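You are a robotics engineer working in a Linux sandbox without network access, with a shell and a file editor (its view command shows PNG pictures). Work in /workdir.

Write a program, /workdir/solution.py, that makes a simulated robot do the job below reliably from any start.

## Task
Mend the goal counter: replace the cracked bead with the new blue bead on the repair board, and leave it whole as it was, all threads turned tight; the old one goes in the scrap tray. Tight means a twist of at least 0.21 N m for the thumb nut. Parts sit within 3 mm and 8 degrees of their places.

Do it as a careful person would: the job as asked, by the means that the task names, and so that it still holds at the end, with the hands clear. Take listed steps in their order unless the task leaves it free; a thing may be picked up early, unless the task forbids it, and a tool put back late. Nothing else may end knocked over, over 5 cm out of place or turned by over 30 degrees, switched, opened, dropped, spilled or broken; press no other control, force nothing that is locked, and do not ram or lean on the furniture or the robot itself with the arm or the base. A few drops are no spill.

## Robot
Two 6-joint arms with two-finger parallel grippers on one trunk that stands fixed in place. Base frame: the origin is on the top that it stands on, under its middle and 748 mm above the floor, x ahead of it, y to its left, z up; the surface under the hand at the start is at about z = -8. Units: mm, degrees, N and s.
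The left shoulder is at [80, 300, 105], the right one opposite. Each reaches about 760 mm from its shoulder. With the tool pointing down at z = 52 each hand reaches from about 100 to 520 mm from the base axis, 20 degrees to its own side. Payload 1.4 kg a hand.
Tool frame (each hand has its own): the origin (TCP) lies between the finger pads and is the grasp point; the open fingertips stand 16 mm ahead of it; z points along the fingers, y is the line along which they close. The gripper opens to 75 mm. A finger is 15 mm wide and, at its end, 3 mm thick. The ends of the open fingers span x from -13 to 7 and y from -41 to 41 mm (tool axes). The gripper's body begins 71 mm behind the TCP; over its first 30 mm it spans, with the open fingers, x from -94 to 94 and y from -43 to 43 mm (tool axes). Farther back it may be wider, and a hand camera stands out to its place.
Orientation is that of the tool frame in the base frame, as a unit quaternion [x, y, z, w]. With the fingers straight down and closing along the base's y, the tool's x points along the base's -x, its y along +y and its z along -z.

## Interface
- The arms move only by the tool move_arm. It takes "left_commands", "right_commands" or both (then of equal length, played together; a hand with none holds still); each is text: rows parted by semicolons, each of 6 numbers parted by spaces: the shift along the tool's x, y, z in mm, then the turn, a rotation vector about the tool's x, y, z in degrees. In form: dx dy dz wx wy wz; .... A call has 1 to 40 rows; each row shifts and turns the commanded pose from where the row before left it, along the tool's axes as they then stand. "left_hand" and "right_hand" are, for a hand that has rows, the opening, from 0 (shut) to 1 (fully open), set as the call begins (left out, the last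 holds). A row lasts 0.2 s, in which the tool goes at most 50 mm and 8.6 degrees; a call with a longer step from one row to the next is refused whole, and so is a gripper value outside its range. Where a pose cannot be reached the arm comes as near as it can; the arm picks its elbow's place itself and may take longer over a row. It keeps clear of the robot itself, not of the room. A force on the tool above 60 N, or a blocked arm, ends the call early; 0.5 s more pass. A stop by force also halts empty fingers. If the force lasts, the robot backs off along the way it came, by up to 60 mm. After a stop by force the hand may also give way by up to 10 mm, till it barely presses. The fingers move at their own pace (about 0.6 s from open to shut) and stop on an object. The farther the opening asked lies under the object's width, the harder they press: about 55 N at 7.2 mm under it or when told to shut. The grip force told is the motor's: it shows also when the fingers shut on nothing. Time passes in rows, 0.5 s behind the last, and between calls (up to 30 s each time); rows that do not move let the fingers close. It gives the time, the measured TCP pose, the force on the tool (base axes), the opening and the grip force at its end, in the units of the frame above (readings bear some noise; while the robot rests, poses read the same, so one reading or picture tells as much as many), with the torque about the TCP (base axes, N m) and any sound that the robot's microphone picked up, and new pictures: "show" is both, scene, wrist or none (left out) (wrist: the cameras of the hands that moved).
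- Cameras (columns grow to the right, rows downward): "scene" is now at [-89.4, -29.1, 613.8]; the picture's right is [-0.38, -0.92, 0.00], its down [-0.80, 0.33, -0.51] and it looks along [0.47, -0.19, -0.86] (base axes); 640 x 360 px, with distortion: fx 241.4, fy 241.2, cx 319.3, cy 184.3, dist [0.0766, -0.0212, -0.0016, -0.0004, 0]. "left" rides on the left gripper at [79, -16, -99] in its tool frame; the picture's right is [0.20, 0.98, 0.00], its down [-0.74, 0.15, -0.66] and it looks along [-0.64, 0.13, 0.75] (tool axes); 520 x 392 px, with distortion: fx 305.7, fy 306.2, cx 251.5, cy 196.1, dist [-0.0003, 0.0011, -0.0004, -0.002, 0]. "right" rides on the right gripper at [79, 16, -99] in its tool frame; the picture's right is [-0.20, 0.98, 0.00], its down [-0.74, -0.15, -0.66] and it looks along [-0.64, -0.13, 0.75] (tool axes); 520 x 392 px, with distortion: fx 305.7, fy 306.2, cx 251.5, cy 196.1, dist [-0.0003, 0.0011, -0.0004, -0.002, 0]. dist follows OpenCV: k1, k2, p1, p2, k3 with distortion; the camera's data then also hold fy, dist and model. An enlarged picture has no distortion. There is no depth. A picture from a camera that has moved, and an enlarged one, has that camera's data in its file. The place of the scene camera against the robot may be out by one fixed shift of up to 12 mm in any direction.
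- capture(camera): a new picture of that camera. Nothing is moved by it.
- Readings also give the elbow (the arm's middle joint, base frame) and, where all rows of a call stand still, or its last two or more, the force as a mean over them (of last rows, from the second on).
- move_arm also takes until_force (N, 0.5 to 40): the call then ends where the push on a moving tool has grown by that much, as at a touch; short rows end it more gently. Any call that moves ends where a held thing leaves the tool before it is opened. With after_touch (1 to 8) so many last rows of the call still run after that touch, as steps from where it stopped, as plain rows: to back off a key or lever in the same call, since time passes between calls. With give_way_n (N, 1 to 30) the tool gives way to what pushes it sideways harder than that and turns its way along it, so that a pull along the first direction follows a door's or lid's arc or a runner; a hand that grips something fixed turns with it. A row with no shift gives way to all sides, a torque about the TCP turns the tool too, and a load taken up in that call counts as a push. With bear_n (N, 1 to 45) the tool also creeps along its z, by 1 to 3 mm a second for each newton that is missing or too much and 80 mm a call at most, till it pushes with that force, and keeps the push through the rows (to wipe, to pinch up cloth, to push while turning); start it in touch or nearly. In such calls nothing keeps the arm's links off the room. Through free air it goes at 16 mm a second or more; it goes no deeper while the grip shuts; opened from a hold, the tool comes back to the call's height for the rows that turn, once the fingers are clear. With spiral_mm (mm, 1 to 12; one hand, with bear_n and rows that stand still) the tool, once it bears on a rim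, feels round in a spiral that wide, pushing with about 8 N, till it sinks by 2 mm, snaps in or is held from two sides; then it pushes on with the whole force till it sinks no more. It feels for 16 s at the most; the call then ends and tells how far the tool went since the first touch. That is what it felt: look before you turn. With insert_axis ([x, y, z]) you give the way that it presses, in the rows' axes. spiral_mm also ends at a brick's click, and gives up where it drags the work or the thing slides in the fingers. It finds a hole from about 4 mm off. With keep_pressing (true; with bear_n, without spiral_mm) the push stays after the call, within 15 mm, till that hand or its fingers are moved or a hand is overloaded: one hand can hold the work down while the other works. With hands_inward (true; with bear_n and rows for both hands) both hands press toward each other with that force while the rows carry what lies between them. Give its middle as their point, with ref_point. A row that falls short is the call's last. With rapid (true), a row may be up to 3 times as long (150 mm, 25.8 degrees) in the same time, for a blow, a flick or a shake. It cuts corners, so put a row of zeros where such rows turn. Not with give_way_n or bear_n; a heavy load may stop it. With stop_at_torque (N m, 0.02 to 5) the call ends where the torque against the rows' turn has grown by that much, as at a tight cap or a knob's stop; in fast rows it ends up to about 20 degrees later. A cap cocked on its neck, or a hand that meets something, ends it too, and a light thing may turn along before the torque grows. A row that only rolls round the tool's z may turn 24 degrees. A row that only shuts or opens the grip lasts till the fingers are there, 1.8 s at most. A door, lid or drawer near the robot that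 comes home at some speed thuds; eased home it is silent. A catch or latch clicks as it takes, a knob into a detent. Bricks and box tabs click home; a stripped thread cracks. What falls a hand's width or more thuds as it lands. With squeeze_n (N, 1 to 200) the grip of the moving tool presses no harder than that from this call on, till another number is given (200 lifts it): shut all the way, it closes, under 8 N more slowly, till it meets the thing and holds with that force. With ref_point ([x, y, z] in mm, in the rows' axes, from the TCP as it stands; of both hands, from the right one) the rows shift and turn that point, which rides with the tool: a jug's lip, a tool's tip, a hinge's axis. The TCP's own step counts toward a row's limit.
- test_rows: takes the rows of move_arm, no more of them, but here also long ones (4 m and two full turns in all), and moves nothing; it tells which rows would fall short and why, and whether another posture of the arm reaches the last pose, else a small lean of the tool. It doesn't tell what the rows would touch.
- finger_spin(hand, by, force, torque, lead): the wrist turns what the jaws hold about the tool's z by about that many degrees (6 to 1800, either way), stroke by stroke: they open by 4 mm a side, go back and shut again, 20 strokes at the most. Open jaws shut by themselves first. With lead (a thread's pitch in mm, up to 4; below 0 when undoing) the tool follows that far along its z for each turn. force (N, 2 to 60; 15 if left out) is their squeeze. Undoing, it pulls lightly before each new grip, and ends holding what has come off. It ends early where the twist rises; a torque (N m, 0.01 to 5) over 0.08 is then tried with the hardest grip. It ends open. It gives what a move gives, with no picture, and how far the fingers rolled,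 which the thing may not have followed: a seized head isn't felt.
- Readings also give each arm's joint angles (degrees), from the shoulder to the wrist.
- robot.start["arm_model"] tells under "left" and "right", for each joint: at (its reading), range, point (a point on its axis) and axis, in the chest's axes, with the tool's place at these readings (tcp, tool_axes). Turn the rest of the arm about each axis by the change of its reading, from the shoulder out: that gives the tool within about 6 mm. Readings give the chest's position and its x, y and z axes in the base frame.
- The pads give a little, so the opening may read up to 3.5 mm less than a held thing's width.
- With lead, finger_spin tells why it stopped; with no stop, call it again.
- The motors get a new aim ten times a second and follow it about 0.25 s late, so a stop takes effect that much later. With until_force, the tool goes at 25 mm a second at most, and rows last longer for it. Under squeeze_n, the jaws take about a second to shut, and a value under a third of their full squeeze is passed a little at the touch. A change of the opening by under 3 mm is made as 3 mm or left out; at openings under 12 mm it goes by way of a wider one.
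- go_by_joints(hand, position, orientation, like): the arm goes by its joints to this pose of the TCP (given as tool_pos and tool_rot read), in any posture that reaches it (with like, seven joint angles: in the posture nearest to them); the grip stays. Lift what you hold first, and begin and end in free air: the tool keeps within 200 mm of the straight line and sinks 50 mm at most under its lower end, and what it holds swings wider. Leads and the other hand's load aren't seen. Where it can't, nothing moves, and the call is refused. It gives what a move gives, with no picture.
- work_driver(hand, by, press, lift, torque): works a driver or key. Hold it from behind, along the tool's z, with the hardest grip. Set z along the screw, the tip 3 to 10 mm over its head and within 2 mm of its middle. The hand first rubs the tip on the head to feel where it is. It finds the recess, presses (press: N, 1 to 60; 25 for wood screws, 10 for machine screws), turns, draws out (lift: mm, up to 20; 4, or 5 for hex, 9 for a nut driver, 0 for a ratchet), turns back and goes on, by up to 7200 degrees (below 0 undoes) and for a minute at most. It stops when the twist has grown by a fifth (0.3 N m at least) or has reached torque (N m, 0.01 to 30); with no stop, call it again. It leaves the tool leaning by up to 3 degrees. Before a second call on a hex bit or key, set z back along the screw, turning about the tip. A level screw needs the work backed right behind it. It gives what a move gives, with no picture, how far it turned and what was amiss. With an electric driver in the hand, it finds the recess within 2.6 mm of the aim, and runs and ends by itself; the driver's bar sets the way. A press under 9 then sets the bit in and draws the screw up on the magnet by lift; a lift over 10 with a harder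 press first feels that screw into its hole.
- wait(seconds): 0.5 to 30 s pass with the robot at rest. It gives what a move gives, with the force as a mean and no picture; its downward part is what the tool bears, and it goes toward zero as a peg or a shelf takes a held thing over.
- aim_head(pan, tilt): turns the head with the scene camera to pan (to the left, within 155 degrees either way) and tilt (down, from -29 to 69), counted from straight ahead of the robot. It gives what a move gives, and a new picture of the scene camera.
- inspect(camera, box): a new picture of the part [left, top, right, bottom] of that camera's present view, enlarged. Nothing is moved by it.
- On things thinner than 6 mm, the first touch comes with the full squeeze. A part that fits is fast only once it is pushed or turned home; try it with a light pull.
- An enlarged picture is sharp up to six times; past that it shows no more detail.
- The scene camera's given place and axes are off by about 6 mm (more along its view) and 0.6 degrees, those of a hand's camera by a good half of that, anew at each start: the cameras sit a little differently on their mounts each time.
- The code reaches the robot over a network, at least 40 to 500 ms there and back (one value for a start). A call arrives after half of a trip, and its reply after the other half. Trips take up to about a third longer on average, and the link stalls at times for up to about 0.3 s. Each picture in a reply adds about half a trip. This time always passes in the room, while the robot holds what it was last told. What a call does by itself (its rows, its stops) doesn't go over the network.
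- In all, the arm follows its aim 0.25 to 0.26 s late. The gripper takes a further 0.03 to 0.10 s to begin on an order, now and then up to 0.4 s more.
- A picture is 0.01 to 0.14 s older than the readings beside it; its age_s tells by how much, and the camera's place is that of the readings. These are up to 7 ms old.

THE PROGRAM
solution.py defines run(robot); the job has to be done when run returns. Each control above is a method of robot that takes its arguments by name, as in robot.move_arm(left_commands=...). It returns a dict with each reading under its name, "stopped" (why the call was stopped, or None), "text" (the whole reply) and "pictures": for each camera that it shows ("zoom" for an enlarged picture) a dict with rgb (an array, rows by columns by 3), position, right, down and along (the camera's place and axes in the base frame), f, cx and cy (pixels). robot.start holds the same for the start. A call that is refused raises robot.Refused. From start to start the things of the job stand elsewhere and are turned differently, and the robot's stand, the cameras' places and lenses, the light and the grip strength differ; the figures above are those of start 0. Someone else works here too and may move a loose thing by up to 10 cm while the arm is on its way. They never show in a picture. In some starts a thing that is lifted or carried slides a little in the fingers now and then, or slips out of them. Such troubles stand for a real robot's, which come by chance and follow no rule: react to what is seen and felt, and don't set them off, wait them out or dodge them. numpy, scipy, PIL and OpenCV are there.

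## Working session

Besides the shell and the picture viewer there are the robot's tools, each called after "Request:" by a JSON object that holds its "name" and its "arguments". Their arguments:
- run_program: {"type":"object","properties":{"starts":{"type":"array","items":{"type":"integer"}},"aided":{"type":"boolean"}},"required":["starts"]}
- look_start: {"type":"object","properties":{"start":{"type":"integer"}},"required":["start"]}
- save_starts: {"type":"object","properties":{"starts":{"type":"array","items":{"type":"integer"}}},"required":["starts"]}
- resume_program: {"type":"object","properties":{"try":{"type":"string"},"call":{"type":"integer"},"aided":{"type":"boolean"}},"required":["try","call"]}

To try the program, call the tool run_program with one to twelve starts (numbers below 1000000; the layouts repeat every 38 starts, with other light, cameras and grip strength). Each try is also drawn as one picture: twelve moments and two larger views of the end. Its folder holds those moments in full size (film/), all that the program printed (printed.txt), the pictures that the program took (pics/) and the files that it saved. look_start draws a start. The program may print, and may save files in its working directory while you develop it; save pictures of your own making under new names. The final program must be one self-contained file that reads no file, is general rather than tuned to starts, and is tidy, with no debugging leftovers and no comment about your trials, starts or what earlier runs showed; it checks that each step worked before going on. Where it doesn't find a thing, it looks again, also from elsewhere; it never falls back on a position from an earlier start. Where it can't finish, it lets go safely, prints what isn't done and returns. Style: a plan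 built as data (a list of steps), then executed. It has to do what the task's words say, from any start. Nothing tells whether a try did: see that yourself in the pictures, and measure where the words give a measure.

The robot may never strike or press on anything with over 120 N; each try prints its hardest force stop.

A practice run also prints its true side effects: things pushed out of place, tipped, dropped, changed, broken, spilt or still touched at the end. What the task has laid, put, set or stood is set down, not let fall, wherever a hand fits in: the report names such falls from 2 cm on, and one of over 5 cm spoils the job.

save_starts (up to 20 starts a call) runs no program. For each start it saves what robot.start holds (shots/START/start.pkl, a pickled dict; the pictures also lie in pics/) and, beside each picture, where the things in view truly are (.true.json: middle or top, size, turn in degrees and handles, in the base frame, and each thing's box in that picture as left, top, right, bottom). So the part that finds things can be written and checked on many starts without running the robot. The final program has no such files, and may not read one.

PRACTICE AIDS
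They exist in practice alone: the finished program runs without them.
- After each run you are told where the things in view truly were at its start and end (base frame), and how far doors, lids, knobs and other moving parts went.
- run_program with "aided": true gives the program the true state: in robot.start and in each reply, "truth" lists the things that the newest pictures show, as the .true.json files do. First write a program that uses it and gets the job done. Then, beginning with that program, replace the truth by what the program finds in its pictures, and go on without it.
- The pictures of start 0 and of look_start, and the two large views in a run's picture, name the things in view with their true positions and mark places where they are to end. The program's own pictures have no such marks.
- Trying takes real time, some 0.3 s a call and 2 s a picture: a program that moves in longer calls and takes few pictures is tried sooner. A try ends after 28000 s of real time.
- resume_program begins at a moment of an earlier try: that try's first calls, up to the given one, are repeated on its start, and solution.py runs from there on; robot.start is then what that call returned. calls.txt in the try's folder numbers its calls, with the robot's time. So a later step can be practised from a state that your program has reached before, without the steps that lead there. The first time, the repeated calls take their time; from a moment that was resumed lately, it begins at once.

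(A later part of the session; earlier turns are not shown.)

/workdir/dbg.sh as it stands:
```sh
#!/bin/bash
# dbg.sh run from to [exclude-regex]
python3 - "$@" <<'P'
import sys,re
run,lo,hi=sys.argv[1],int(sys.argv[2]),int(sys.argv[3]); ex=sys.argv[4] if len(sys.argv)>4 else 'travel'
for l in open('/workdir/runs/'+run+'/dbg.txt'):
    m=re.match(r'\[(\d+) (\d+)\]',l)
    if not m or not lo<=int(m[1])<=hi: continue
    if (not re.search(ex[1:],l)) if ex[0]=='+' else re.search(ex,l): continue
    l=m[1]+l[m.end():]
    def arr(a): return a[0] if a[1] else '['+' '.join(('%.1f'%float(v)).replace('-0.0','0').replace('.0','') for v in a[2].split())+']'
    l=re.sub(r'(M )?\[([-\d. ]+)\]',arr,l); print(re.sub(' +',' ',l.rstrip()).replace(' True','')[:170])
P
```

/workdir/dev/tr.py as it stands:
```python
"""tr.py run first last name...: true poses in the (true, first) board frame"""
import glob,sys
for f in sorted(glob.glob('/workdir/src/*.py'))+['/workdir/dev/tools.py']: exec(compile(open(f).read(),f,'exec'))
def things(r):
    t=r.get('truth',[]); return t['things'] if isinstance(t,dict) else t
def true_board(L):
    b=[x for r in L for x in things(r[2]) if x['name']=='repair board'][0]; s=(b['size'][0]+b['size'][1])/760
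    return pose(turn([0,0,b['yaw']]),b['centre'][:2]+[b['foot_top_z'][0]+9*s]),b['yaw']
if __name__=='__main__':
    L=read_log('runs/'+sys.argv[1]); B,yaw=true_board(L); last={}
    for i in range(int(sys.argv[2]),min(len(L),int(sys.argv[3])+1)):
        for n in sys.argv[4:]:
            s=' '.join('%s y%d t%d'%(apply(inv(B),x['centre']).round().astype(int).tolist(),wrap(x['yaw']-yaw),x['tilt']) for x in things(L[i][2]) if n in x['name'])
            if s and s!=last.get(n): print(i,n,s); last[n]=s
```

Request:
{"name": "run_program", "arguments": {"starts": [0,7,16,21,24,25,33,34,35,36,37,28], "aided": true}}

```text
start 0: the program ran to its end; ended at 1192 s after 646 calls; force stops 0; side effects: none; picture: runs/025_start0/film.png
truly, at the start (base frame, mm): blue bead middle [323.0, -203.0, 37.0], turned -43.0 degrees; blue bead middle [323.0, -203.0, 50.0], turned -43.0 degrees; blue bead middle [157.0, -182.0, 7.0], turned 107.0 degrees; blue bead middle [323.0, -203.0, 77.0], turned -43.0 degrees; white bead middle [323.0, -203.0, 90.0], turned -43.0 degrees; rubber bumper middle [323.0, -203.0, 101.0], turned -43.0 degrees; end bracket middle [329.0, -196.0, 131.0], turned -43.0 degrees; thumb nut middle [323.0, -203.0, 144.0], turned -43.0 degrees; cracked bead middle [323.0, -203.0, 63.0], turned -43.0 degrees; scrap top [409.0, -321.0, 5.0], turned -43.0 degrees; scrap tray middle [409.0, -321.0, 12.0], turned -43.0 degrees; counter frame middle [328.0, -197.0, 76.0], turned -43.0 degrees; repair board middle [323.0, -203.0, 6.0], turned -43.0 degrees; goal counter leaflet middle [500.0, -11.0, 125.0], turned -44.0 degrees; linen napkin middle [720.0, -541.0, 9.0], its own corners [[724.0, -515.0, -7.0], [807.0, -569.0, -5.0],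 [817.0, -550.0, 13.0], [631.0, -441.0, -7.0]], 28% lying open
truly, at the end (base frame, mm): rubber bumper middle [323.0, -203.0, 26.0], turned -44.0 degrees; blue bead middle [323.0, -203.0, 37.0], turned -44.0 degrees; blue bead middle [323.0, -203.0, 50.0], turned -44.0 degrees; blue bead middle [323.0, -203.0, 63.0], turned 158.0 degrees; blue bead middle [323.0, -203.0, 77.0], turned -42.0 degrees; white bead middle [323.0, -203.0, 90.0], turned -42.0 degrees; rubber bumper middle [323.0, -203.0, 101.0], turned -43.0 degrees; end bracket middle [329.0, -197.0, 131.0], turned -43.0 degrees; thumb nut middle [323.0, -203.0, 144.0], turned -47.0 degrees; cracked bead middle [415.0, -325.0, 11.0], turned -94.0 degrees; scrap top [412.0, -321.0, 5.0], turned -43.0 degrees; counter frame middle [328.0, -197.0, 76.0], turned -44.0 degrees; scrap tray middle [412.0, -321.0, 12.0], turned -43.0 degrees; repair board middle [323.0, -203.0, 6.0], turned -43.0 degrees; goal counter leaflet middle [500.0, -11.0, 125.0], turned -44.0 degrees
The counter is mended.
cpu 26 calls 646

start 7: the program ran to its end; ended at 1190 s after 481 calls; force stops 0; side effects: none; picture: runs/025_start7/film.png
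truly, at the start (base frame, mm): blue bead middle [323.0, 118.0, 46.0], turned -87.0 degrees; blue bead middle [323.0, 118.0, 61.0], turned -87.0 degrees; blue bead middle [216.0, 304.0, 13.0], turned -132.0 degrees; blue bead middle [323.0, 118.0, 91.0], turned -87.0 degrees; white bead middle [323.0, 118.0, 106.0], turned -87.0 degrees; rubber bumper middle [323.0, 118.0, 119.0], turned -87.0 degrees; end bracket middle [333.0, 119.0, 153.0], turned -87.0 degrees; thumb nut middle [323.0, 118.0, 168.0], turned -87.0 degrees; cracked bead middle [323.0, 118.0, 76.0], turned -87.0 degrees; scrap top [219.0, 90.0, 9.0], turned 180.0 degrees; linen napkin middle [372.0, -401.0, 12.0], its own corners [[393.0, -386.0, -4.0], [415.0, -482.0, -2.0], [436.0, -475.0, 16.0], [378.0, -268.0, -4.0]], 28% lying open; counter frame middle [332.0, 119.0, 91.0], turned -87.0 degrees; repair board middle [323.0, 118.0, 11.0], turned -87.0 degrees; goal counter leaflet middle [592.0, 133.0, 128.0], turned -87.0 degrees; guest tray leaflet middle [621.0, -416.0, 128.0], turned -87.0 degrees; scrap tray middle [219.0, 90.0, 16.0], turned 180.0 degrees
truly, at the end (base frame, mm): rubber bumper middle [323.0, 118.0, 34.0], turned -88.0 degrees; blue bead middle [323.0, 118.0, 46.0], turned -88.0 degrees; blue bead middle [323.0, 118.0, 61.0], turned -88.0 degrees; blue bead middle [323.0, 118.0, 76.0], turned -72.0 degrees; blue bead middle [323.0, 118.0, 91.0], turned -88.0 degrees; white bead middle [323.0, 118.0, 106.0], turned -87.0 degrees; rubber bumper middle [323.0, 118.0, 119.0], turned -87.0 degrees; end bracket middle [334.0, 119.0, 153.0], turned -88.0 degrees; thumb nut middle [323.0, 118.0, 168.0], turned -122.0 degrees; cracked bead middle [226.0, 85.0, 17.0], turned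 -141.0 degrees; scrap top [221.0, 87.0, 9.0], turned 180.0 degrees; counter frame middle [332.0, 119.0, 91.0], turned -88.0 degrees; linen napkin middle [372.0, -401.0, 12.0], its own corners [[393.0, -386.0, -4.0], [415.0, -482.0, -2.0], [436.0, -475.0, 16.0], [378.0, -268.0, -4.0]], 28% lying open; repair board middle [323.0, 118.0, 11.0], turned -87.0 degrees; scrap tray middle [221.0, 87.0, 16.0], turned 180.0 degrees; goal counter leaflet middle [592.0, 133.0, 128.0], turned -87.0 degrees
Trying to put on the end bracket: the end bracket is not where it was.
The counter is mended.
cpu 26 calls 481

start 16: the program ran to its end; ended at 818 s after 565 calls; force stops 0; side effects: none; picture: runs/025_start16/film.png
truly, at the start (base frame, mm): blue bead middle [320.0, -206.0, 43.0], turned -43.0 degrees; blue bead middle [320.0, -206.0, 58.0], turned -43.0 degrees; blue bead middle [159.0, -227.0, 11.0], turned 174.0 degrees; blue bead middle [321.0, -206.0, 87.0], turned -42.0 degrees; white bead middle [321.0, -206.0, 102.0], turned -42.0 degrees; rubber bumper middle [320.0, -206.0, 114.0], turned -40.0 degrees; end bracket middle [327.0, -199.0, 147.0], turned -46.0 degrees; thumb nut middle [320.0, -206.0, 161.0], turned -46.0 degrees; cracked bead middle [320.0, -206.0, 73.0], turned -43.0 degrees; scrap top [406.0, -339.0, 8.0], turned -46.0 degrees; scrap tray middle [406.0, -339.0, 15.0], turned -46.0 degrees; counter frame middle [326.0, -200.0, 86.0], turned -46.0 degrees; repair board middle [320.0, -206.0, 10.0], turned -46.0 degrees; goal counter leaflet middle [515.0, -18.0, 127.0], turned -46.0 degrees; linen napkin middle [697.0, -566.0, 11.0], its own corners [[703.0, -541.0, -5.0], [783.0, -600.0, -2.0], [794.0, -581.0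, 16.0], [614.0, -462.0, -5.0]], 28% lying open
truly, at the end (base frame, mm): rubber bumper middle [321.0, -207.0, 32.0], turned -43.0 degrees; blue bead middle [321.0, -207.0, 43.0], turned -43.0 degrees; blue bead middle [320.0, -207.0, 58.0], turned -43.0 degrees; blue bead middle [320.0, -206.0, 73.0], turned 98.0 degrees; blue bead middle [320.0, -207.0, 87.0], turned -42.0 degrees; white bead middle [384.0, -171.0, 11.0], turned -47.0 degrees; rubber bumper middle [283.0, -126.0, 9.0], turned -45.0 degrees; end bracket middle [497.0, -268.0, 11.0], turned -85.0 degrees; thumb nut middle [249.0, -74.0, 11.0], turned -151.0 degrees; cracked bead middle [411.0, -340.0, 15.0], turned -95.0 degrees; scrap top [408.0, -340.0, 8.0], turned -46.0 degrees; counter frame middle [326.0, -201.0, 86.0], turned -46.0 degrees; scrap tray middle [408.0, -340.0, 15.0], turned -46.0 degrees; repair board middle [321.0, -206.0, 10.0], turned -46.0 degrees; goal counter leaflet middle [515.0, -18.0, 127.0], turned -46.0 degrees
Trying to put on the white bead: the white bead is not where it was.
Trying to put on the white bead: the hand can't get at the white bead.
Trying to put on the white bead: the white bead is nowhere to be seen.
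Trying to put on the white bead: the hand can't get at the white bead.
Trying to put on the white bead: the white bead is nowhere to be seen.
Trying to put on the white bead: the hand can't get at the white bead.
Trying to put on the white bead: the white bead is nowhere to be seen.
Trying to put on the white bead: the hand can't get at the white bead.
Not done: put on the white bead; put on the bumper; put on the end bracket; run the thumb nut down; tighten the thumb nut; look the counter over; take the hand away.
cpu 71 calls 565

start 21: the program ran to its end; ended at 1238 s after 634 calls; force stops 0; side effects: none; picture: runs/025_start21/film.png
truly, at the start (base frame, mm): blue bead middle [330.0, 288.0, 36.0], turned -91.0 degrees; blue bead middle [331.0, 288.0, 49.0], turned -91.0 degrees; blue bead middle [332.0, 288.0, 75.0], turned -91.0 degrees; white bead middle [333.0, 288.0, 88.0], turned -91.0 degrees; rubber bumper middle [334.0, 288.0, 98.0], turned -91.0 degrees; end bracket middle [344.0, 288.0, 128.0], turned -91.0 degrees; thumb nut middle [336.0, 288.0, 141.0], turned -91.0 degrees; cracked bead middle [332.0, 288.0, 62.0], turned -91.0 degrees; scrap top [236.0, 264.0, 2.0], turned -88.0 degrees; counter frame middle [340.0, 288.0, 74.0], turned -91.0 degrees; linen napkin middle [341.0, -234.0, 7.0], its own corners [[363.0, -220.0, -9.0], [378.0, -317.0, -7.0], [399.0, -312.0, 11.0], [356.0, -101.0, -9.0]], 28% lying open; repair board middle [329.0, 288.0, 4.0], turned -91.0 degrees; guest tray leaflet middle [588.0, -266.0, 123.0], turned -91.0 degrees; goal counter leaflet middle [600.0, 317.0, 123.0], turned -92.0 degrees; scrap tray middle [236.0, 264.0, 9.0], turned -88.0 degrees
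truly, at the end (base frame, mm): rubber bumper middle [329.0, 288.0, 23.0], turned -92.0 degrees; blue bead middle [329.0, 288.0, 34.0], turned -92.0 degrees; blue bead middle [328.0, 288.0, 47.0], turned -92.0 degrees; blue bead middle [329.0, 288.0, 60.0], turned 105.0 degrees; blue bead middle [328.0, 288.0, 73.0], turned -89.0 degrees; white bead middle [328.0, 288.0, 86.0], turned -88.0 degrees; rubber bumper middle [328.0, 288.0, 97.0], turned -92.0 degrees; end bracket middle [337.0, 287.0, 126.0], turned -92.0 degrees; thumb nut middle [329.0, 288.0, 139.0], turned -21.0 degrees; cracked bead middle [237.0, 264.0, 9.0], turned -150.0 degrees; scrap top [236.0, 265.0, 2.0], turned -88.0 degrees; counter frame middle [336.0, 288.0, 72.0], turned -92.0 degrees; repair board middle [328.0, 288.0, 4.0], turned -91.0 degrees; linen napkin middle [341.0, -234.0, 7.0], its own corners [[363.0, -220.0, -9.0], [378.0, -317.0, -7.0], [399.0, -312.0, 11.0], [356.0, -101.0, -9.0]], 28% lying open; scrap tray middle [236.0, 265.0, 9.0], turned -88.0 degrees; guest tray leaflet middle [588.0, -266.0, 123.0], turned -91.0 degrees
Trying to loosen the thumb nut: the counter has shifted in its nest.
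The counter is mended.
cpu 30 calls 634

start 24: the program ran to its end; ended at 916 s after 400 calls; force stops 0; side effects: none; picture: runs/025_start24/film.png
truly, at the start (base frame, mm): blue bead middle [351.0, 144.0, 41.0], turned -97.0 degrees; blue bead middle [351.0, 144.0, 54.0], turned -97.0 degrees; blue bead middle [394.0, 228.0, 12.0], turned -1.0 degrees; blue bead middle [351.0, 144.0, 80.0], turned -97.0 degrees; white bead middle [351.0, 144.0, 93.0], turned -97.0 degrees; rubber bumper middle [351.0, 144.0, 103.0], turned -97.0 degrees; end bracket middle [360.0, 143.0, 133.0], turned -97.0 degrees; thumb nut middle [351.0, 144.0, 146.0], turned -97.0 degrees; cracked bead middle [351.0, 144.0, 67.0], turned -97.0 degrees; scrap top [306.0, 9.0, 9.0], turned -97.0 degrees; linen napkin middle [309.0, -376.0, 14.0], its own corners [[332.0, -364.0, -2.0], [337.0, -463.0, 0.0], [358.0, -460.0, 18.0], [338.0, -245.0, -2.0]], 28% lying open; counter frame middle [358.0, 144.0, 79.0], turned -97.0 degrees; repair board middle [351.0, 144.0, 11.0], turned -97.0 degrees; guest tray leaflet middle [551.0, -434.0, 130.0], turned -97.0 degrees; goal counter leaflet middle [615.0, 85.0, 130.0], turned -98.0 degrees; scrap tray middle [306.0, 9.0, 16.0], turned -97.0 degrees
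truly, at the end (base frame, mm): rubber bumper middle [351.0, 145.0, 30.0], turned -98.0 degrees; blue bead middle [351.0, 145.0, 41.0], turned -98.0 degrees; blue bead middle [351.0, 144.0, 54.0], turned -98.0 degrees; blue bead middle [351.0, 145.0, 67.0], turned 3.0 degrees; blue bead middle [351.0, 145.0, 80.0], turned -98.0 degrees; white bead middle [351.0, 145.0, 93.0], turned -98.0 degrees; rubber bumper middle [351.0, 145.0, 103.0], turned -97.0 degrees; end bracket middle [360.0, 143.0, 133.0], turned -98.0 degrees; thumb nut middle [351.0, 145.0, 146.0], turned 49.0 degrees; cracked bead middle [310.0, 9.0, 16.0], turned -138.0 degrees; scrap top [307.0, 9.0, 9.0], turned -97.0 degrees; linen napkin middle [309.0, -376.0, 14.0], its own corners [[332.0, -364.0, -2.0], [337.0, -463.0, 0.0], [358.0, -460.0, 18.0], [338.0, -245.0, -2.0]], 28% lying open; counter frame middle [359.0, 143.0, 79.0], turned -98.0 degrees; guest tray leaflet middle [551.0, -434.0, 130.0], turned -97.0 degrees; repair board middle [351.0, 144.0, 11.0], turned -97.0 degrees; scrap tray middle [307.0, 9.0, 16.0], turned -97.0 degrees
The counter is mended.
cpu 23 calls 400

start 25: the program ran to its end; ended at 999 s after 552 calls; force stops 0; side effects: none; picture: runs/025_start25/film.png
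truly, at the start (base frame, mm): blue bead middle [319.0, 255.0, 41.0], turned -92.0 degrees; blue bead middle [319.0, 255.0, 54.0], turned -92.0 degrees; blue bead middle [319.0, 255.0, 80.0], turned -93.0 degrees; white bead middle [319.0, 255.0, 94.0], turned -93.0 degrees; rubber bumper middle [319.0, 255.0, 105.0], turned -92.0 degrees; end bracket middle [329.0, 255.0, 134.0], turned -93.0 degrees; thumb nut middle [319.0, 255.0, 147.0], turned -93.0 degrees; cracked bead middle [319.0, 255.0, 67.0], turned -92.0 degrees; scrap top [283.0, 116.0, 9.0], turned -93.0 degrees; counter frame middle [327.0, 255.0, 80.0], turned -93.0 degrees; linen napkin middle [311.0, -266.0, 14.0], its own corners [[333.0, -253.0, -3.0], [345.0, -351.0, 0.0], [366.0, -347.0, 18.0], [331.0, -134.0, -3.0]], 28% lying open; repair board middle [319.0, 255.0, 11.0], turned -93.0 degrees; guest tray leaflet middle [557.0, -309.0, 130.0], turned -93.0 degrees; goal counter leaflet middle [589.0, 259.0, 130.0], turned -91.0 degrees; scrap tray middle [283.0, 116.0, 16.0], turned -93.0 degrees
truly, at the end (base frame, mm): rubber bumper middle [320.0, 255.0, 30.0], turned -93.0 degrees; blue bead middle [320.0, 255.0, 41.0], turned -93.0 degrees; blue bead middle [320.0, 255.0, 54.0], turned -93.0 degrees; blue bead middle [320.0, 255.0, 67.0], turned -48.0 degrees; blue bead middle [319.0, 255.0, 80.0], turned -94.0 degrees; white bead middle [320.0, 255.0, 94.0], turned -98.0 degrees; rubber bumper middle [319.0, 255.0, 105.0], turned -94.0 degrees; end bracket middle [328.0, 255.0, 134.0], turned -94.0 degrees; thumb nut middle [320.0, 255.0, 147.0], turned 99.0 degrees; cracked bead middle [287.0, 114.0, 16.0], turned -129.0 degrees; scrap top [283.0, 116.0, 9.0], turned -93.0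 degrees; counter frame middle [327.0, 255.0, 80.0], turned -94.0 degrees; linen napkin middle [311.0, -266.0, 14.0], its own corners [[333.0, -253.0, -3.0], [345.0, -351.0, 0.0], [366.0, -347.0, 18.0], [331.0, -134.0, -3.0]], 28% lying open; repair board middle [320.0, 256.0, 11.0], turned -93.0 degrees; guest tray leaflet middle [557.0, -309.0, 130.0], turned -93.0 degrees; scrap tray middle [283.0, 116.0, 16.0], turned -93.0 degrees
The counter is mended.
cpu 23 calls 552

start 33: the program ran to its end; ended at 1148 s after 458 calls; force stops 0; side effects: none; picture: runs/025_start33/film.png
truly, at the start (base frame, mm): rubber bumper middle [363.0, -137.0, 29.0], turned -87.0 degrees; blue bead middle [363.0, -137.0, 39.0], turned -87.0 degrees; blue bead middle [363.0, -137.0, 53.0], turned -87.0 degrees; blue bead middle [413.0, -205.0, 10.0], turned -44.0 degrees; blue bead middle [363.0, -137.0, 79.0], turned -87.0 degrees; white bead middle [363.0, -137.0, 92.0], turned -87.0 degrees; rubber bumper middle [363.0, -137.0, 103.0], turned -87.0 degrees; end bracket middle [372.0, -136.0, 133.0], turned -87.0 degrees; thumb nut middle [363.0, -137.0, 146.0], turned -87.0 degrees; cracked bead middle [363.0, -137.0, 66.0], turned -87.0 degrees; scrap top [341.0, -280.0, 7.0], turned -87.0 degrees; scrap tray middle [341.0, -280.0, 14.0], turned -87.0 degrees; counter frame middle [370.0, -137.0, 78.0], turned -87.0 degrees; repair board middle [363.0, -137.0, 9.0], turned -87.0 degrees; blue shorts middle [264.0, 454.0, 21.0], its own corners (two of the hem, then the upper outer ends) [[186.0, 478.0, -3.0], [362.0, 495.0, -3.0], [253.0, 449.0, 16.0], [242.0, 478.0, 23.0]], the middle of its top edge [191.0, 491.0, 20.0], 21% lying open; goal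 counter leaflet middle [627.0, -64.0, 128.0], turned -88.0 degrees
truly, at the end (base frame, mm): rubber bumper middle [363.0, -137.0, 29.0], turned -88.0 degrees; blue bead middle [363.0, -137.0, 39.0], turned -88.0 degrees; blue bead middle [363.0, -136.0, 53.0], turned -88.0 degrees; blue bead middle [363.0, -137.0, 66.0], turned -59.0 degrees; blue bead middle [363.0, -137.0, 79.0], turned -113.0 degrees; white bead middle [363.0, -136.0, 92.0], turned -90.0 degrees; rubber bumper middle [363.0, -137.0, 103.0], turned -70.0 degrees; end bracket middle [372.0, -136.0, 133.0], turned -88.0 degrees; thumb nut middle [363.0, -137.0, 146.0], turned -140.0 degrees; cracked bead middle [349.0, -278.0, 14.0], turned -84.0 degrees; scrap top [342.0, -280.0, 7.0], turned -87.0 degrees; scrap tray middle [342.0, -280.0, 14.0], turned -87.0 degrees; counter frame middle [371.0, -137.0, 78.0], turned -88.0 degrees; blue shorts middle [264.0, 454.0, 21.0], its own corners (two of the hem, then the upper outer ends) [[186.0, 478.0, -3.0], [362.0, 495.0, -3.0], [253.0, 449.0, 16.0], [242.0, 478.0, 23.0]], the middle of its top edge [191.0, 491.0, 20.0], 21% lying open; repair board middle [363.0, -137.0, 9.0], turned -87.0 degrees; goal counter leaflet middle [627.0, -64.0, 128.0], turned -88.0 degrees
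Trying to put on the blue bead: it slipped out of the fingers.
Trying to put on the bumper: the bumper is not where it was.
The counter is mended.
cpu 31 calls 458

start 34: the program ran to its end; ended at 1172 s after 700 calls; force stops 0; side effects: none; picture: runs/025_start34/film.png
truly, at the start (base frame, mm): blue bead middle [328.0, 198.0, 42.0], turned -92.0 degrees; blue bead middle [328.0, 198.0, 55.0], turned -92.0 degrees; blue bead middle [220.0, 276.0, 12.0], turned -157.0 degrees; blue bead middle [328.0, 198.0, 81.0], turned -92.0 degrees; white bead middle [328.0, 198.0, 94.0], turned -92.0 degrees; rubber bumper middle [328.0, 198.0, 105.0], turned -92.0 degrees; end bracket middle [337.0, 197.0, 135.0], turned -92.0 degrees; thumb nut middle [328.0, 198.0, 148.0], turned -92.0 degrees; cracked bead middle [328.0, 198.0, 68.0], turned -92.0 degrees; scrap top [295.0, 57.0, 10.0], turned -92.0 degrees; linen napkin middle [331.0, -324.0, 14.0], its own corners [[353.0, -310.0, -2.0], [366.0, -409.0, 0.0], [387.0, -404.0, 18.0], [348.0, -192.0, -2.0]], 28% lying open; counter frame middle [336.0, 197.0, 81.0], turned -92.0 degrees; repair board middle [328.0, 198.0, 11.0], turned -92.0 degrees; guest tray leaflet middle [577.0, -362.0, 130.0], turned -92.0 degrees; goal counter leaflet middle [598.0, 188.0, 130.0], turned -92.0 degrees; scrap tray middle [295.0, 57.0, 16.0], turned -92.0 degrees
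truly, at the end (base frame, mm): rubber bumper middle [330.0, 196.0, 31.0], turned -93.0 degrees; blue bead middle [330.0, 196.0, 42.0], turned -93.0 degrees; blue bead middle [330.0, 195.0, 55.0], turned -93.0 degrees; blue bead middle [329.0, 196.0, 68.0], turned -101.0 degrees; blue bead middle [329.0, 196.0, 81.0], turned -40.0 degrees; white bead middle [330.0, 196.0, 94.0], turned -92.0 degrees; rubber bumper middle [330.0, 196.0, 105.0], turned -92.0 degrees; end bracket middle [339.0, 195.0, 135.0], turned -93.0 degrees; thumb nut middle [329.0, 196.0, 148.0], turned -19.0 degrees; cracked bead middle [298.0, 55.0, 16.0], turned -119.0 degrees; scrap top [296.0, 54.0, 10.0], turned -92.0 degrees; counter frame middle [337.0, 195.0, 81.0], turned -93.0 degrees; linen napkin middle [331.0, -324.0, 14.0], its own corners [[353.0, -310.0, -2.0], [366.0, -409.0, 0.0], [387.0, -404.0, 18.0], [348.0, -192.0, -2.0]], 28% lying open; repair board middle [329.0, 196.0, 11.0], turned -92.0 degrees; guest tray leaflet middle [577.0, -362.0, 130.0], turned -92.0 degrees; goal counter leaflet middle [598.0, 188.0, 130.0], turned -92.0 degrees
Trying to put on the blue bead: the blue bead is not where it was.
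The counter is mended.
cpu 25 calls 700

start 35: the program ran to its end; ended at 1424 s after 577 calls; force stops 0; side effects: none; picture: runs/025_start35/film.png
truly, at the start (base frame, mm): blue bead middle [354.0, 77.0, 42.0], turned -93.0 degrees; blue bead middle [354.0, 77.0, 55.0], turned -93.0 degrees; blue bead middle [400.0, 130.0, 12.0], turned 62.0 degrees; blue bead middle [354.0, 77.0, 82.0], turned -93.0 degrees; white bead middle [354.0, 77.0, 95.0], turned -93.0 degrees; rubber bumper middle [354.0, 77.0, 106.0], turned -93.0 degrees; end bracket middle [363.0, 76.0, 137.0], turned -93.0 degrees; thumb nut middle [354.0, 77.0, 150.0], turned -93.0 degrees; cracked bead middle [354.0, 77.0, 69.0], turned -93.0 degrees; scrap top [251.0, 53.0, 10.0], turned 157.0 degrees; linen napkin middle [344.0, -445.0, 14.0], its own corners [[367.0, -432.0, -2.0], [378.0, -530.0, 0.0], [399.0, -526.0, 18.0], [365.0, -313.0, -2.0]], 28% lying open; counter frame middle [362.0, 76.0, 81.0], turned -93.0 degrees; repair board middle [354.0, 77.0, 11.0], turned -93.0 degrees; guest tray leaflet middle [590.0, -488.0, 130.0], turned -93.0 degrees; scrap tray middle [251.0, 53.0, 16.0], turned 157.0 degrees; goal counter leaflet middle [628.0, 72.0, 130.0], turned -94.0 degrees
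truly, at the end (base frame, mm): rubber bumper middle [354.0, 77.0, 31.0], turned -95.0 degrees; blue bead middle [354.0, 77.0, 42.0], turned -95.0 degrees; blue bead middle [355.0, 77.0, 55.0], turned -95.0 degrees; blue bead middle [354.0, 77.0, 69.0], turned 146.0 degrees; blue bead middle [354.0, 77.0, 82.0], turned -94.0 degrees; white bead middle [354.0, 77.0, 95.0], turned -92.0 degrees; rubber bumper middle [354.0, 77.0, 106.0], turned -50.0 degrees; end bracket middle [363.0, 77.0, 137.0], turned -95.0 degrees; thumb nut middle [354.0, 77.0, 150.0], turned -49.0 degrees; cracked bead middle [257.0, 53.0, 16.0], turned -118.0 degrees; scrap top [251.0, 53.0, 10.0], turned 157.0 degrees; linen napkin middle [344.0, -445.0, 14.0], its own corners [[367.0, -432.0, -2.0], [378.0, -530.0, 0.0], [399.0, -526.0, 18.0], [365.0, -313.0, -2.0]], 28% lying open; counter frame middle [362.0, 77.0, 81.0], turned -95.0 degrees; repair board middle [354.0, 77.0, 11.0], turned -93.0 degrees; scrap tray middle [251.0, 53.0, 16.0], turned 157.0 degrees; guest tray leaflet middle [590.0, -488.0, 130.0], turned -93.0 degrees
Trying to take off the bumper: it slipped out of the fingers.
Trying to put on the end bracket: it slipped out of the fingers.
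The counter is mended.
cpu 30 calls 577

start 36: the program ran to its end; ended at 1073 s after 632 calls; force stops 0; side effects: none; picture: runs/025_start36/film.png
truly, at the start (base frame, mm): blue bead middle [335.0, 202.0, 42.0], turned -90.0 degrees; blue bead middle [335.0, 202.0, 56.0], turned -90.0 degrees; blue bead middle [292.0, 273.0, 10.0], turned 9.0 degrees; blue bead middle [335.0, 202.0, 85.0], turned -90.0 degrees; white bead middle [335.0, 202.0, 100.0], turned -90.0 degrees; rubber bumper middle [335.0, 202.0, 112.0], turned -90.0 degrees; end bracket middle [345.0, 202.0, 145.0], turned -90.0 degrees; thumb nut middle [335.0, 202.0, 159.0], turned -90.0 degrees; cracked bead middle [335.0, 202.0, 71.0], turned -90.0 degrees; scrap top [303.0, 46.0, 6.0], turned -90.0 degrees; linen napkin middle [353.0, -319.0, 10.0], its own corners [[375.0, -305.0, -7.0], [391.0, -403.0, -4.0], [412.0, -397.0, 14.0], [367.0, -186.0, -7.0]], 28% lying open; counter frame middle [344.0, 202.0, 85.0], turned -90.0 degrees; repair board middle [335.0, 202.0, 8.0], turned -90.0 degrees; guest tray leaflet middle [601.0, -349.0, 126.0], turned -90.0 degrees; goal counter leaflet middle [605.0, 201.0, 126.0], turned -90.0 degrees; scrap tray middle [303.0, 46.0, 13.0], turned -90.0 degrees
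truly, at the end (base frame, mm): rubber bumper middle [335.0, 202.0, 30.0], turned -91.0 degrees; blue bead middle [335.0, 202.0, 42.0], turned -91.0 degrees; blue bead middle [335.0, 202.0, 56.0], turned -91.0 degrees; blue bead middle [335.0, 202.0, 71.0], turned 45.0 degrees; blue bead middle [335.0, 202.0, 85.0], turned -92.0 degrees; white bead middle [335.0, 202.0, 100.0], turned -92.0 degrees; rubber bumper middle [335.0, 202.0, 112.0], turned -92.0 degrees; end bracket middle [345.0, 202.0, 145.0], turned -92.0 degrees; thumb nut middle [335.0, 202.0, 159.0], turned -107.0 degrees; cracked bead middle [307.0, 45.0, 13.0], turned -139.0 degrees; scrap top [303.0, 46.0, 6.0], turned -90.0 degrees; counter frame middle [344.0, 202.0, 85.0], turned -91.0 degrees; linen napkin middle [353.0, -319.0, 10.0], its own corners [[375.0, -305.0, -7.0], [391.0, -403.0, -4.0], [412.0, -397.0, 14.0], [367.0, -186.0, -7.0]], 28% lying open; repair board middle [335.0, 202.0, 8.0], turned -90.0 degrees; guest tray leaflet middle [601.0, -349.0, 126.0], turned -90.0 degrees; goal counter leaflet middle [605.0, 201.0, 126.0], turned -90.0 degrees
The counter is mended.
cpu 24 calls 632

start 37: the program ran to its end; ended at 1158 s after 471 calls; force stops 0; side effects: none; picture: runs/025_start37/film.png
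truly, at the start (base frame, mm): blue bead middle [286.0, 43.0, 40.0], turned -90.0 degrees; blue bead middle [286.0, 43.0, 53.0], turned -90.0 degrees; blue bead middle [324.0, 104.0, 12.0], turned -23.0 degrees; blue bead middle [286.0, 43.0, 79.0], turned -90.0 degrees; white bead middle [286.0, 43.0, 92.0], turned -90.0 degrees; rubber bumper middle [286.0, 43.0, 102.0], turned -90.0 degrees; end bracket middle [295.0, 43.0, 132.0], turned -90.0 degrees; thumb nut middle [286.0, 43.0, 144.0], turned -90.0 degrees; cracked bead middle [286.0, 43.0, 66.0], turned -90.0 degrees; scrap top [185.0, 45.0, 9.0], turned 7.0 degrees; linen napkin middle [311.0, -478.0, 13.0], its own corners [[332.0, -463.0, -3.0], [350.0, -561.0, 0.0], [370.0, -555.0, 18.0], [322.0, -345.0, -3.0]], 28% lying open; guest tray leaflet middle [558.0, -505.0, 129.0], turned -90.0 degrees; counter frame middle [293.0, 43.0, 78.0], turned -90.0 degrees; repair board middle [286.0, 43.0, 10.0], turned -90.0 degrees; goal counter leaflet middle [555.0, 36.0, 129.0], turned -90.0 degrees; scrap tray middle [185.0, 45.0, 16.0], turned 7.0 degrees
truly, at the end (base frame, mm): rubber bumper middle [286.0, 43.0, 30.0], turned -91.0 degrees; blue bead middle [286.0, 43.0, 40.0], turned -91.0 degrees; blue bead middle [286.0, 43.0, 53.0], turned -91.0 degrees; blue bead middle [286.0, 44.0, 66.0], turned 51.0 degrees; blue bead middle [286.0, 44.0, 79.0], turned -103.0 degrees; white bead middle [286.0, 44.0, 92.0], turned -22.0 degrees; rubber bumper middle [286.0, 44.0, 102.0], turned -91.0 degrees; end bracket middle [295.0, 43.0, 132.0], turned -90.0 degrees; thumb nut middle [286.0, 43.0, 144.0], turned 46.0 degrees; cracked bead middle [193.0, 42.0, 15.0], turned -152.0 degrees; scrap top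 [185.0, 45.0, 9.0], turned 7.0 degrees; linen napkin middle [311.0, -478.0, 13.0], its own corners [[332.0, -463.0, -3.0], [350.0, -561.0, 0.0], [370.0, -555.0, 18.0], [322.0, -345.0, -3.0]], 28% lying open; counter frame middle [294.0, 43.0, 78.0], turned -91.0 degrees; guest tray leaflet middle [558.0, -505.0, 129.0], turned -90.0 degrees; repair board middle [286.0, 43.0, 10.0], turned -90.0 degrees; scrap tray middle [185.0, 45.0, 16.0], turned 7.0 degrees
Trying to take off the end bracket: something holds the hand up.
Trying to put on the white bead: the white bead is not where it was.
The counter is mended.
cpu 27 calls 471

start 28: the program ran to its end; ended at 1222 s after 611 calls; force stops 0; side effects: none; picture: runs/025_start28/film.png
truly, at the start (base frame, mm): blue bead middle [283.0, 398.0, 46.0], turned -92.0 degrees; blue bead middle [283.0, 398.0, 61.0], turned -92.0 degrees; blue bead middle [135.0, 533.0, 14.0], turned 147.0 degrees; blue bead middle [283.0, 398.0, 90.0], turned -92.0 degrees; white bead middle [283.0, 398.0, 105.0], turned -92.0 degrees; rubber bumper middle [283.0, 398.0, 117.0], turned -92.0 degrees; end bracket middle [293.0, 398.0, 150.0], turned -92.0 degrees; thumb nut middle [283.0, 398.0, 164.0], turned -92.0 degrees; cracked bead middle [283.0, 398.0, 75.0], turned -92.0 degrees; scrap top [246.0, 243.0, 11.0], turned -92.0 degrees; guest tray leaflet middle [530.0, -162.0, 130.0], turned -92.0 degrees; linen napkin middle [283.0, -123.0, 14.0], its own corners [[306.0, -110.0, -2.0], [319.0, -208.0, 0.0], [339.0, -203.0, 18.0], [302.0, 9.0, -2.0]], 28% lying open; counter frame middle [291.0, 398.0, 89.0], turned -92.0 degrees; repair board middle [283.0, 398.0, 13.0], turned -92.0 degrees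; blue shorts middle [236.0, 996.0, 23.0], its own corners (two of the hem, then the upper outer ends) [[161.0, 1027.0, -1.0], [338.0, 1028.0, -1.0], [225.0, 992.0, 18.0], [217.0, 1022.0, 25.0]], the middle of its top edge [167.0, 1039.0, 22.0], 21% lying open; scrap tray middle [246.0, 243.0, 18.0], turned -92.0 degrees
truly, at the end (base frame, mm): rubber bumper middle [283.0, 398.0, 34.0], turned -93.0 degrees; blue bead middle [283.0, 398.0, 46.0], turned -93.0 degrees; blue bead middle [283.0, 398.0, 61.0], turned -93.0 degrees; blue bead middle [283.0, 399.0, 75.0], turned 60.0 degrees; blue bead middle [283.0, 399.0, 90.0], turned -117.0 degrees; white bead middle [283.0, 399.0, 105.0], turned -93.0 degrees; rubber bumper middle [283.0, 398.0, 117.0], turned -94.0 degrees; end bracket middle [293.0, 398.0, 150.0], turned -93.0 degrees; thumb nut middle [283.0, 398.0, 164.0], turned -110.0 degrees; cracked bead middle [246.0, 242.0, 18.0], turned -157.0 degrees; scrap top [246.0, 243.0, 11.0], turned -92.0 degrees; counter frame middle [292.0, 398.0, 89.0], turned -93.0 degrees; scrap tray middle [246.0, 243.0, 18.0], turned -92.0 degrees; repair board middle [283.0, 398.0, 13.0], turned -92.0 degrees; goal counter leaflet middle [555.0, 328.0, 130.0], turned -91.0 degrees; guest tray leaflet middle [530.0, -162.0, 130.0], turned -92.0 degrees
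The counter is mended.
cpu 31 calls 611
```

```bash
cd /workdir; cp -r src src_025; ./dbg.sh 025_start16 0 700 "+white|!!" | cut -c1-150 | tail -22; python3 dev/tr.py 025_start16 0 700 "white" | tail -3; echo; ./dbg.sh 025_start37 0 700 "not clear" | grep -B12 -A12 "holds the hand" | cut -c1-170
```

```text
517 spot white bead False
518 spot white bead False
519 spot white bead False
520 spot white bead False
521 spot white bead False
522 spot white bead False
523 spot white bead False
528 spot white bead False
535 spot white bead False
538 spot white bead False
542 spot white bead False
547 spot white bead False
552 spot white bead False
556 spot white bead False
558 spot white bead False
560 spot white bead False
560 !! pick_up the white bead is nowhere to be seen
560 == thread_on white bead
560 == pick_up white bead
561 spot white bead False
562 spot white bead [20 70 0 0 0 0]
562 !! pick_up the hand can't get at the white bead
229 white [-69, 107, 8] y-3 t1
230 white [-69, 107, 7] y-4 t0
378 white [19, 70, 7] y-1 t0

143 trim n7 [-0.7 0.6 -0.7]
144 grip 30 w 36.30 f 29.20
145 glide [-1.4 6.4 148] y90 t28 miss [-1.3 -0.8 -0.4] F [-0.6 1.1 -1] w 36.30
146 held end bracket q0.50/89 d [-1.2 -0.8 0.1 0.3 0.3 -0.3] at [-2.7 -1.6 130 0.1 0.7 -0.2]
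146 frame lift -0.84 of 9.57 q0.24/318
147 glide [-1.4 6.4 186.4] y90 t28 miss [-0.9 -1.1 0.7] F [-2.1 1.8 -2.2] w 36.30
147 == park end bracket
149 trim n1 [-1 0.1 0.7]
149 travel [109.9 -19 47.5] y31 t28 miss [-1 0.1 0.7] w 36.30
150 held end bracket q0.68/93 d [-0.2 0.4 -0.2 0 0.1 0.1] at [103 -22.5 30.5 -0.1 0 -59.7]
150 locate False q0.21/41 d [0 0.1 0.1] s0.928 [108.8 -18.8 48.3] y31 t27
151 glide [109.6 -19.4 14.7] y30 t27 miss [0.2 0.1 3.4] F [-0.4 1.5 3.6] w 36.30
153 !! glide something holds the hand up
153 == regroup
154 glide [110.8 -18.3 45] y30 t26 miss [1 -0.8 -4.6] F [-1.1 0.4 -0.5] w 49.20
154 == pick_up end bracket
158 trim False n2 [-0.6 -0.9 -7.9]
158 travel [107.5 -20.8 48.8] y30 t32 miss [-0.4 -0.8 -7.8] w 49.20
159 locate False q0.22/54 d [0 0 0] s0.928 [107 -21.6 41] y30 t31
159 lying end bracket q0.42/113 [103.9 -23.1 0.9 0.1 -0.1 -59.5] d [0 -0.2 0.5]
160 glide [107.4 -21 19.3] y31 t32 miss [1.9 -0.9 1.9] F [0.4 0.2 0.6] w 49.20
163 trim n3 [0.2 -0.2 0.8]
164 grip 30 w 35.90 f 30.20
165 glide [107.7 -21.1 50.3] y31 t32 miss [-1.9 -1 -9.3] F [-0.4 0.1 -1.1] w 35.90
165 == park end bracket
```

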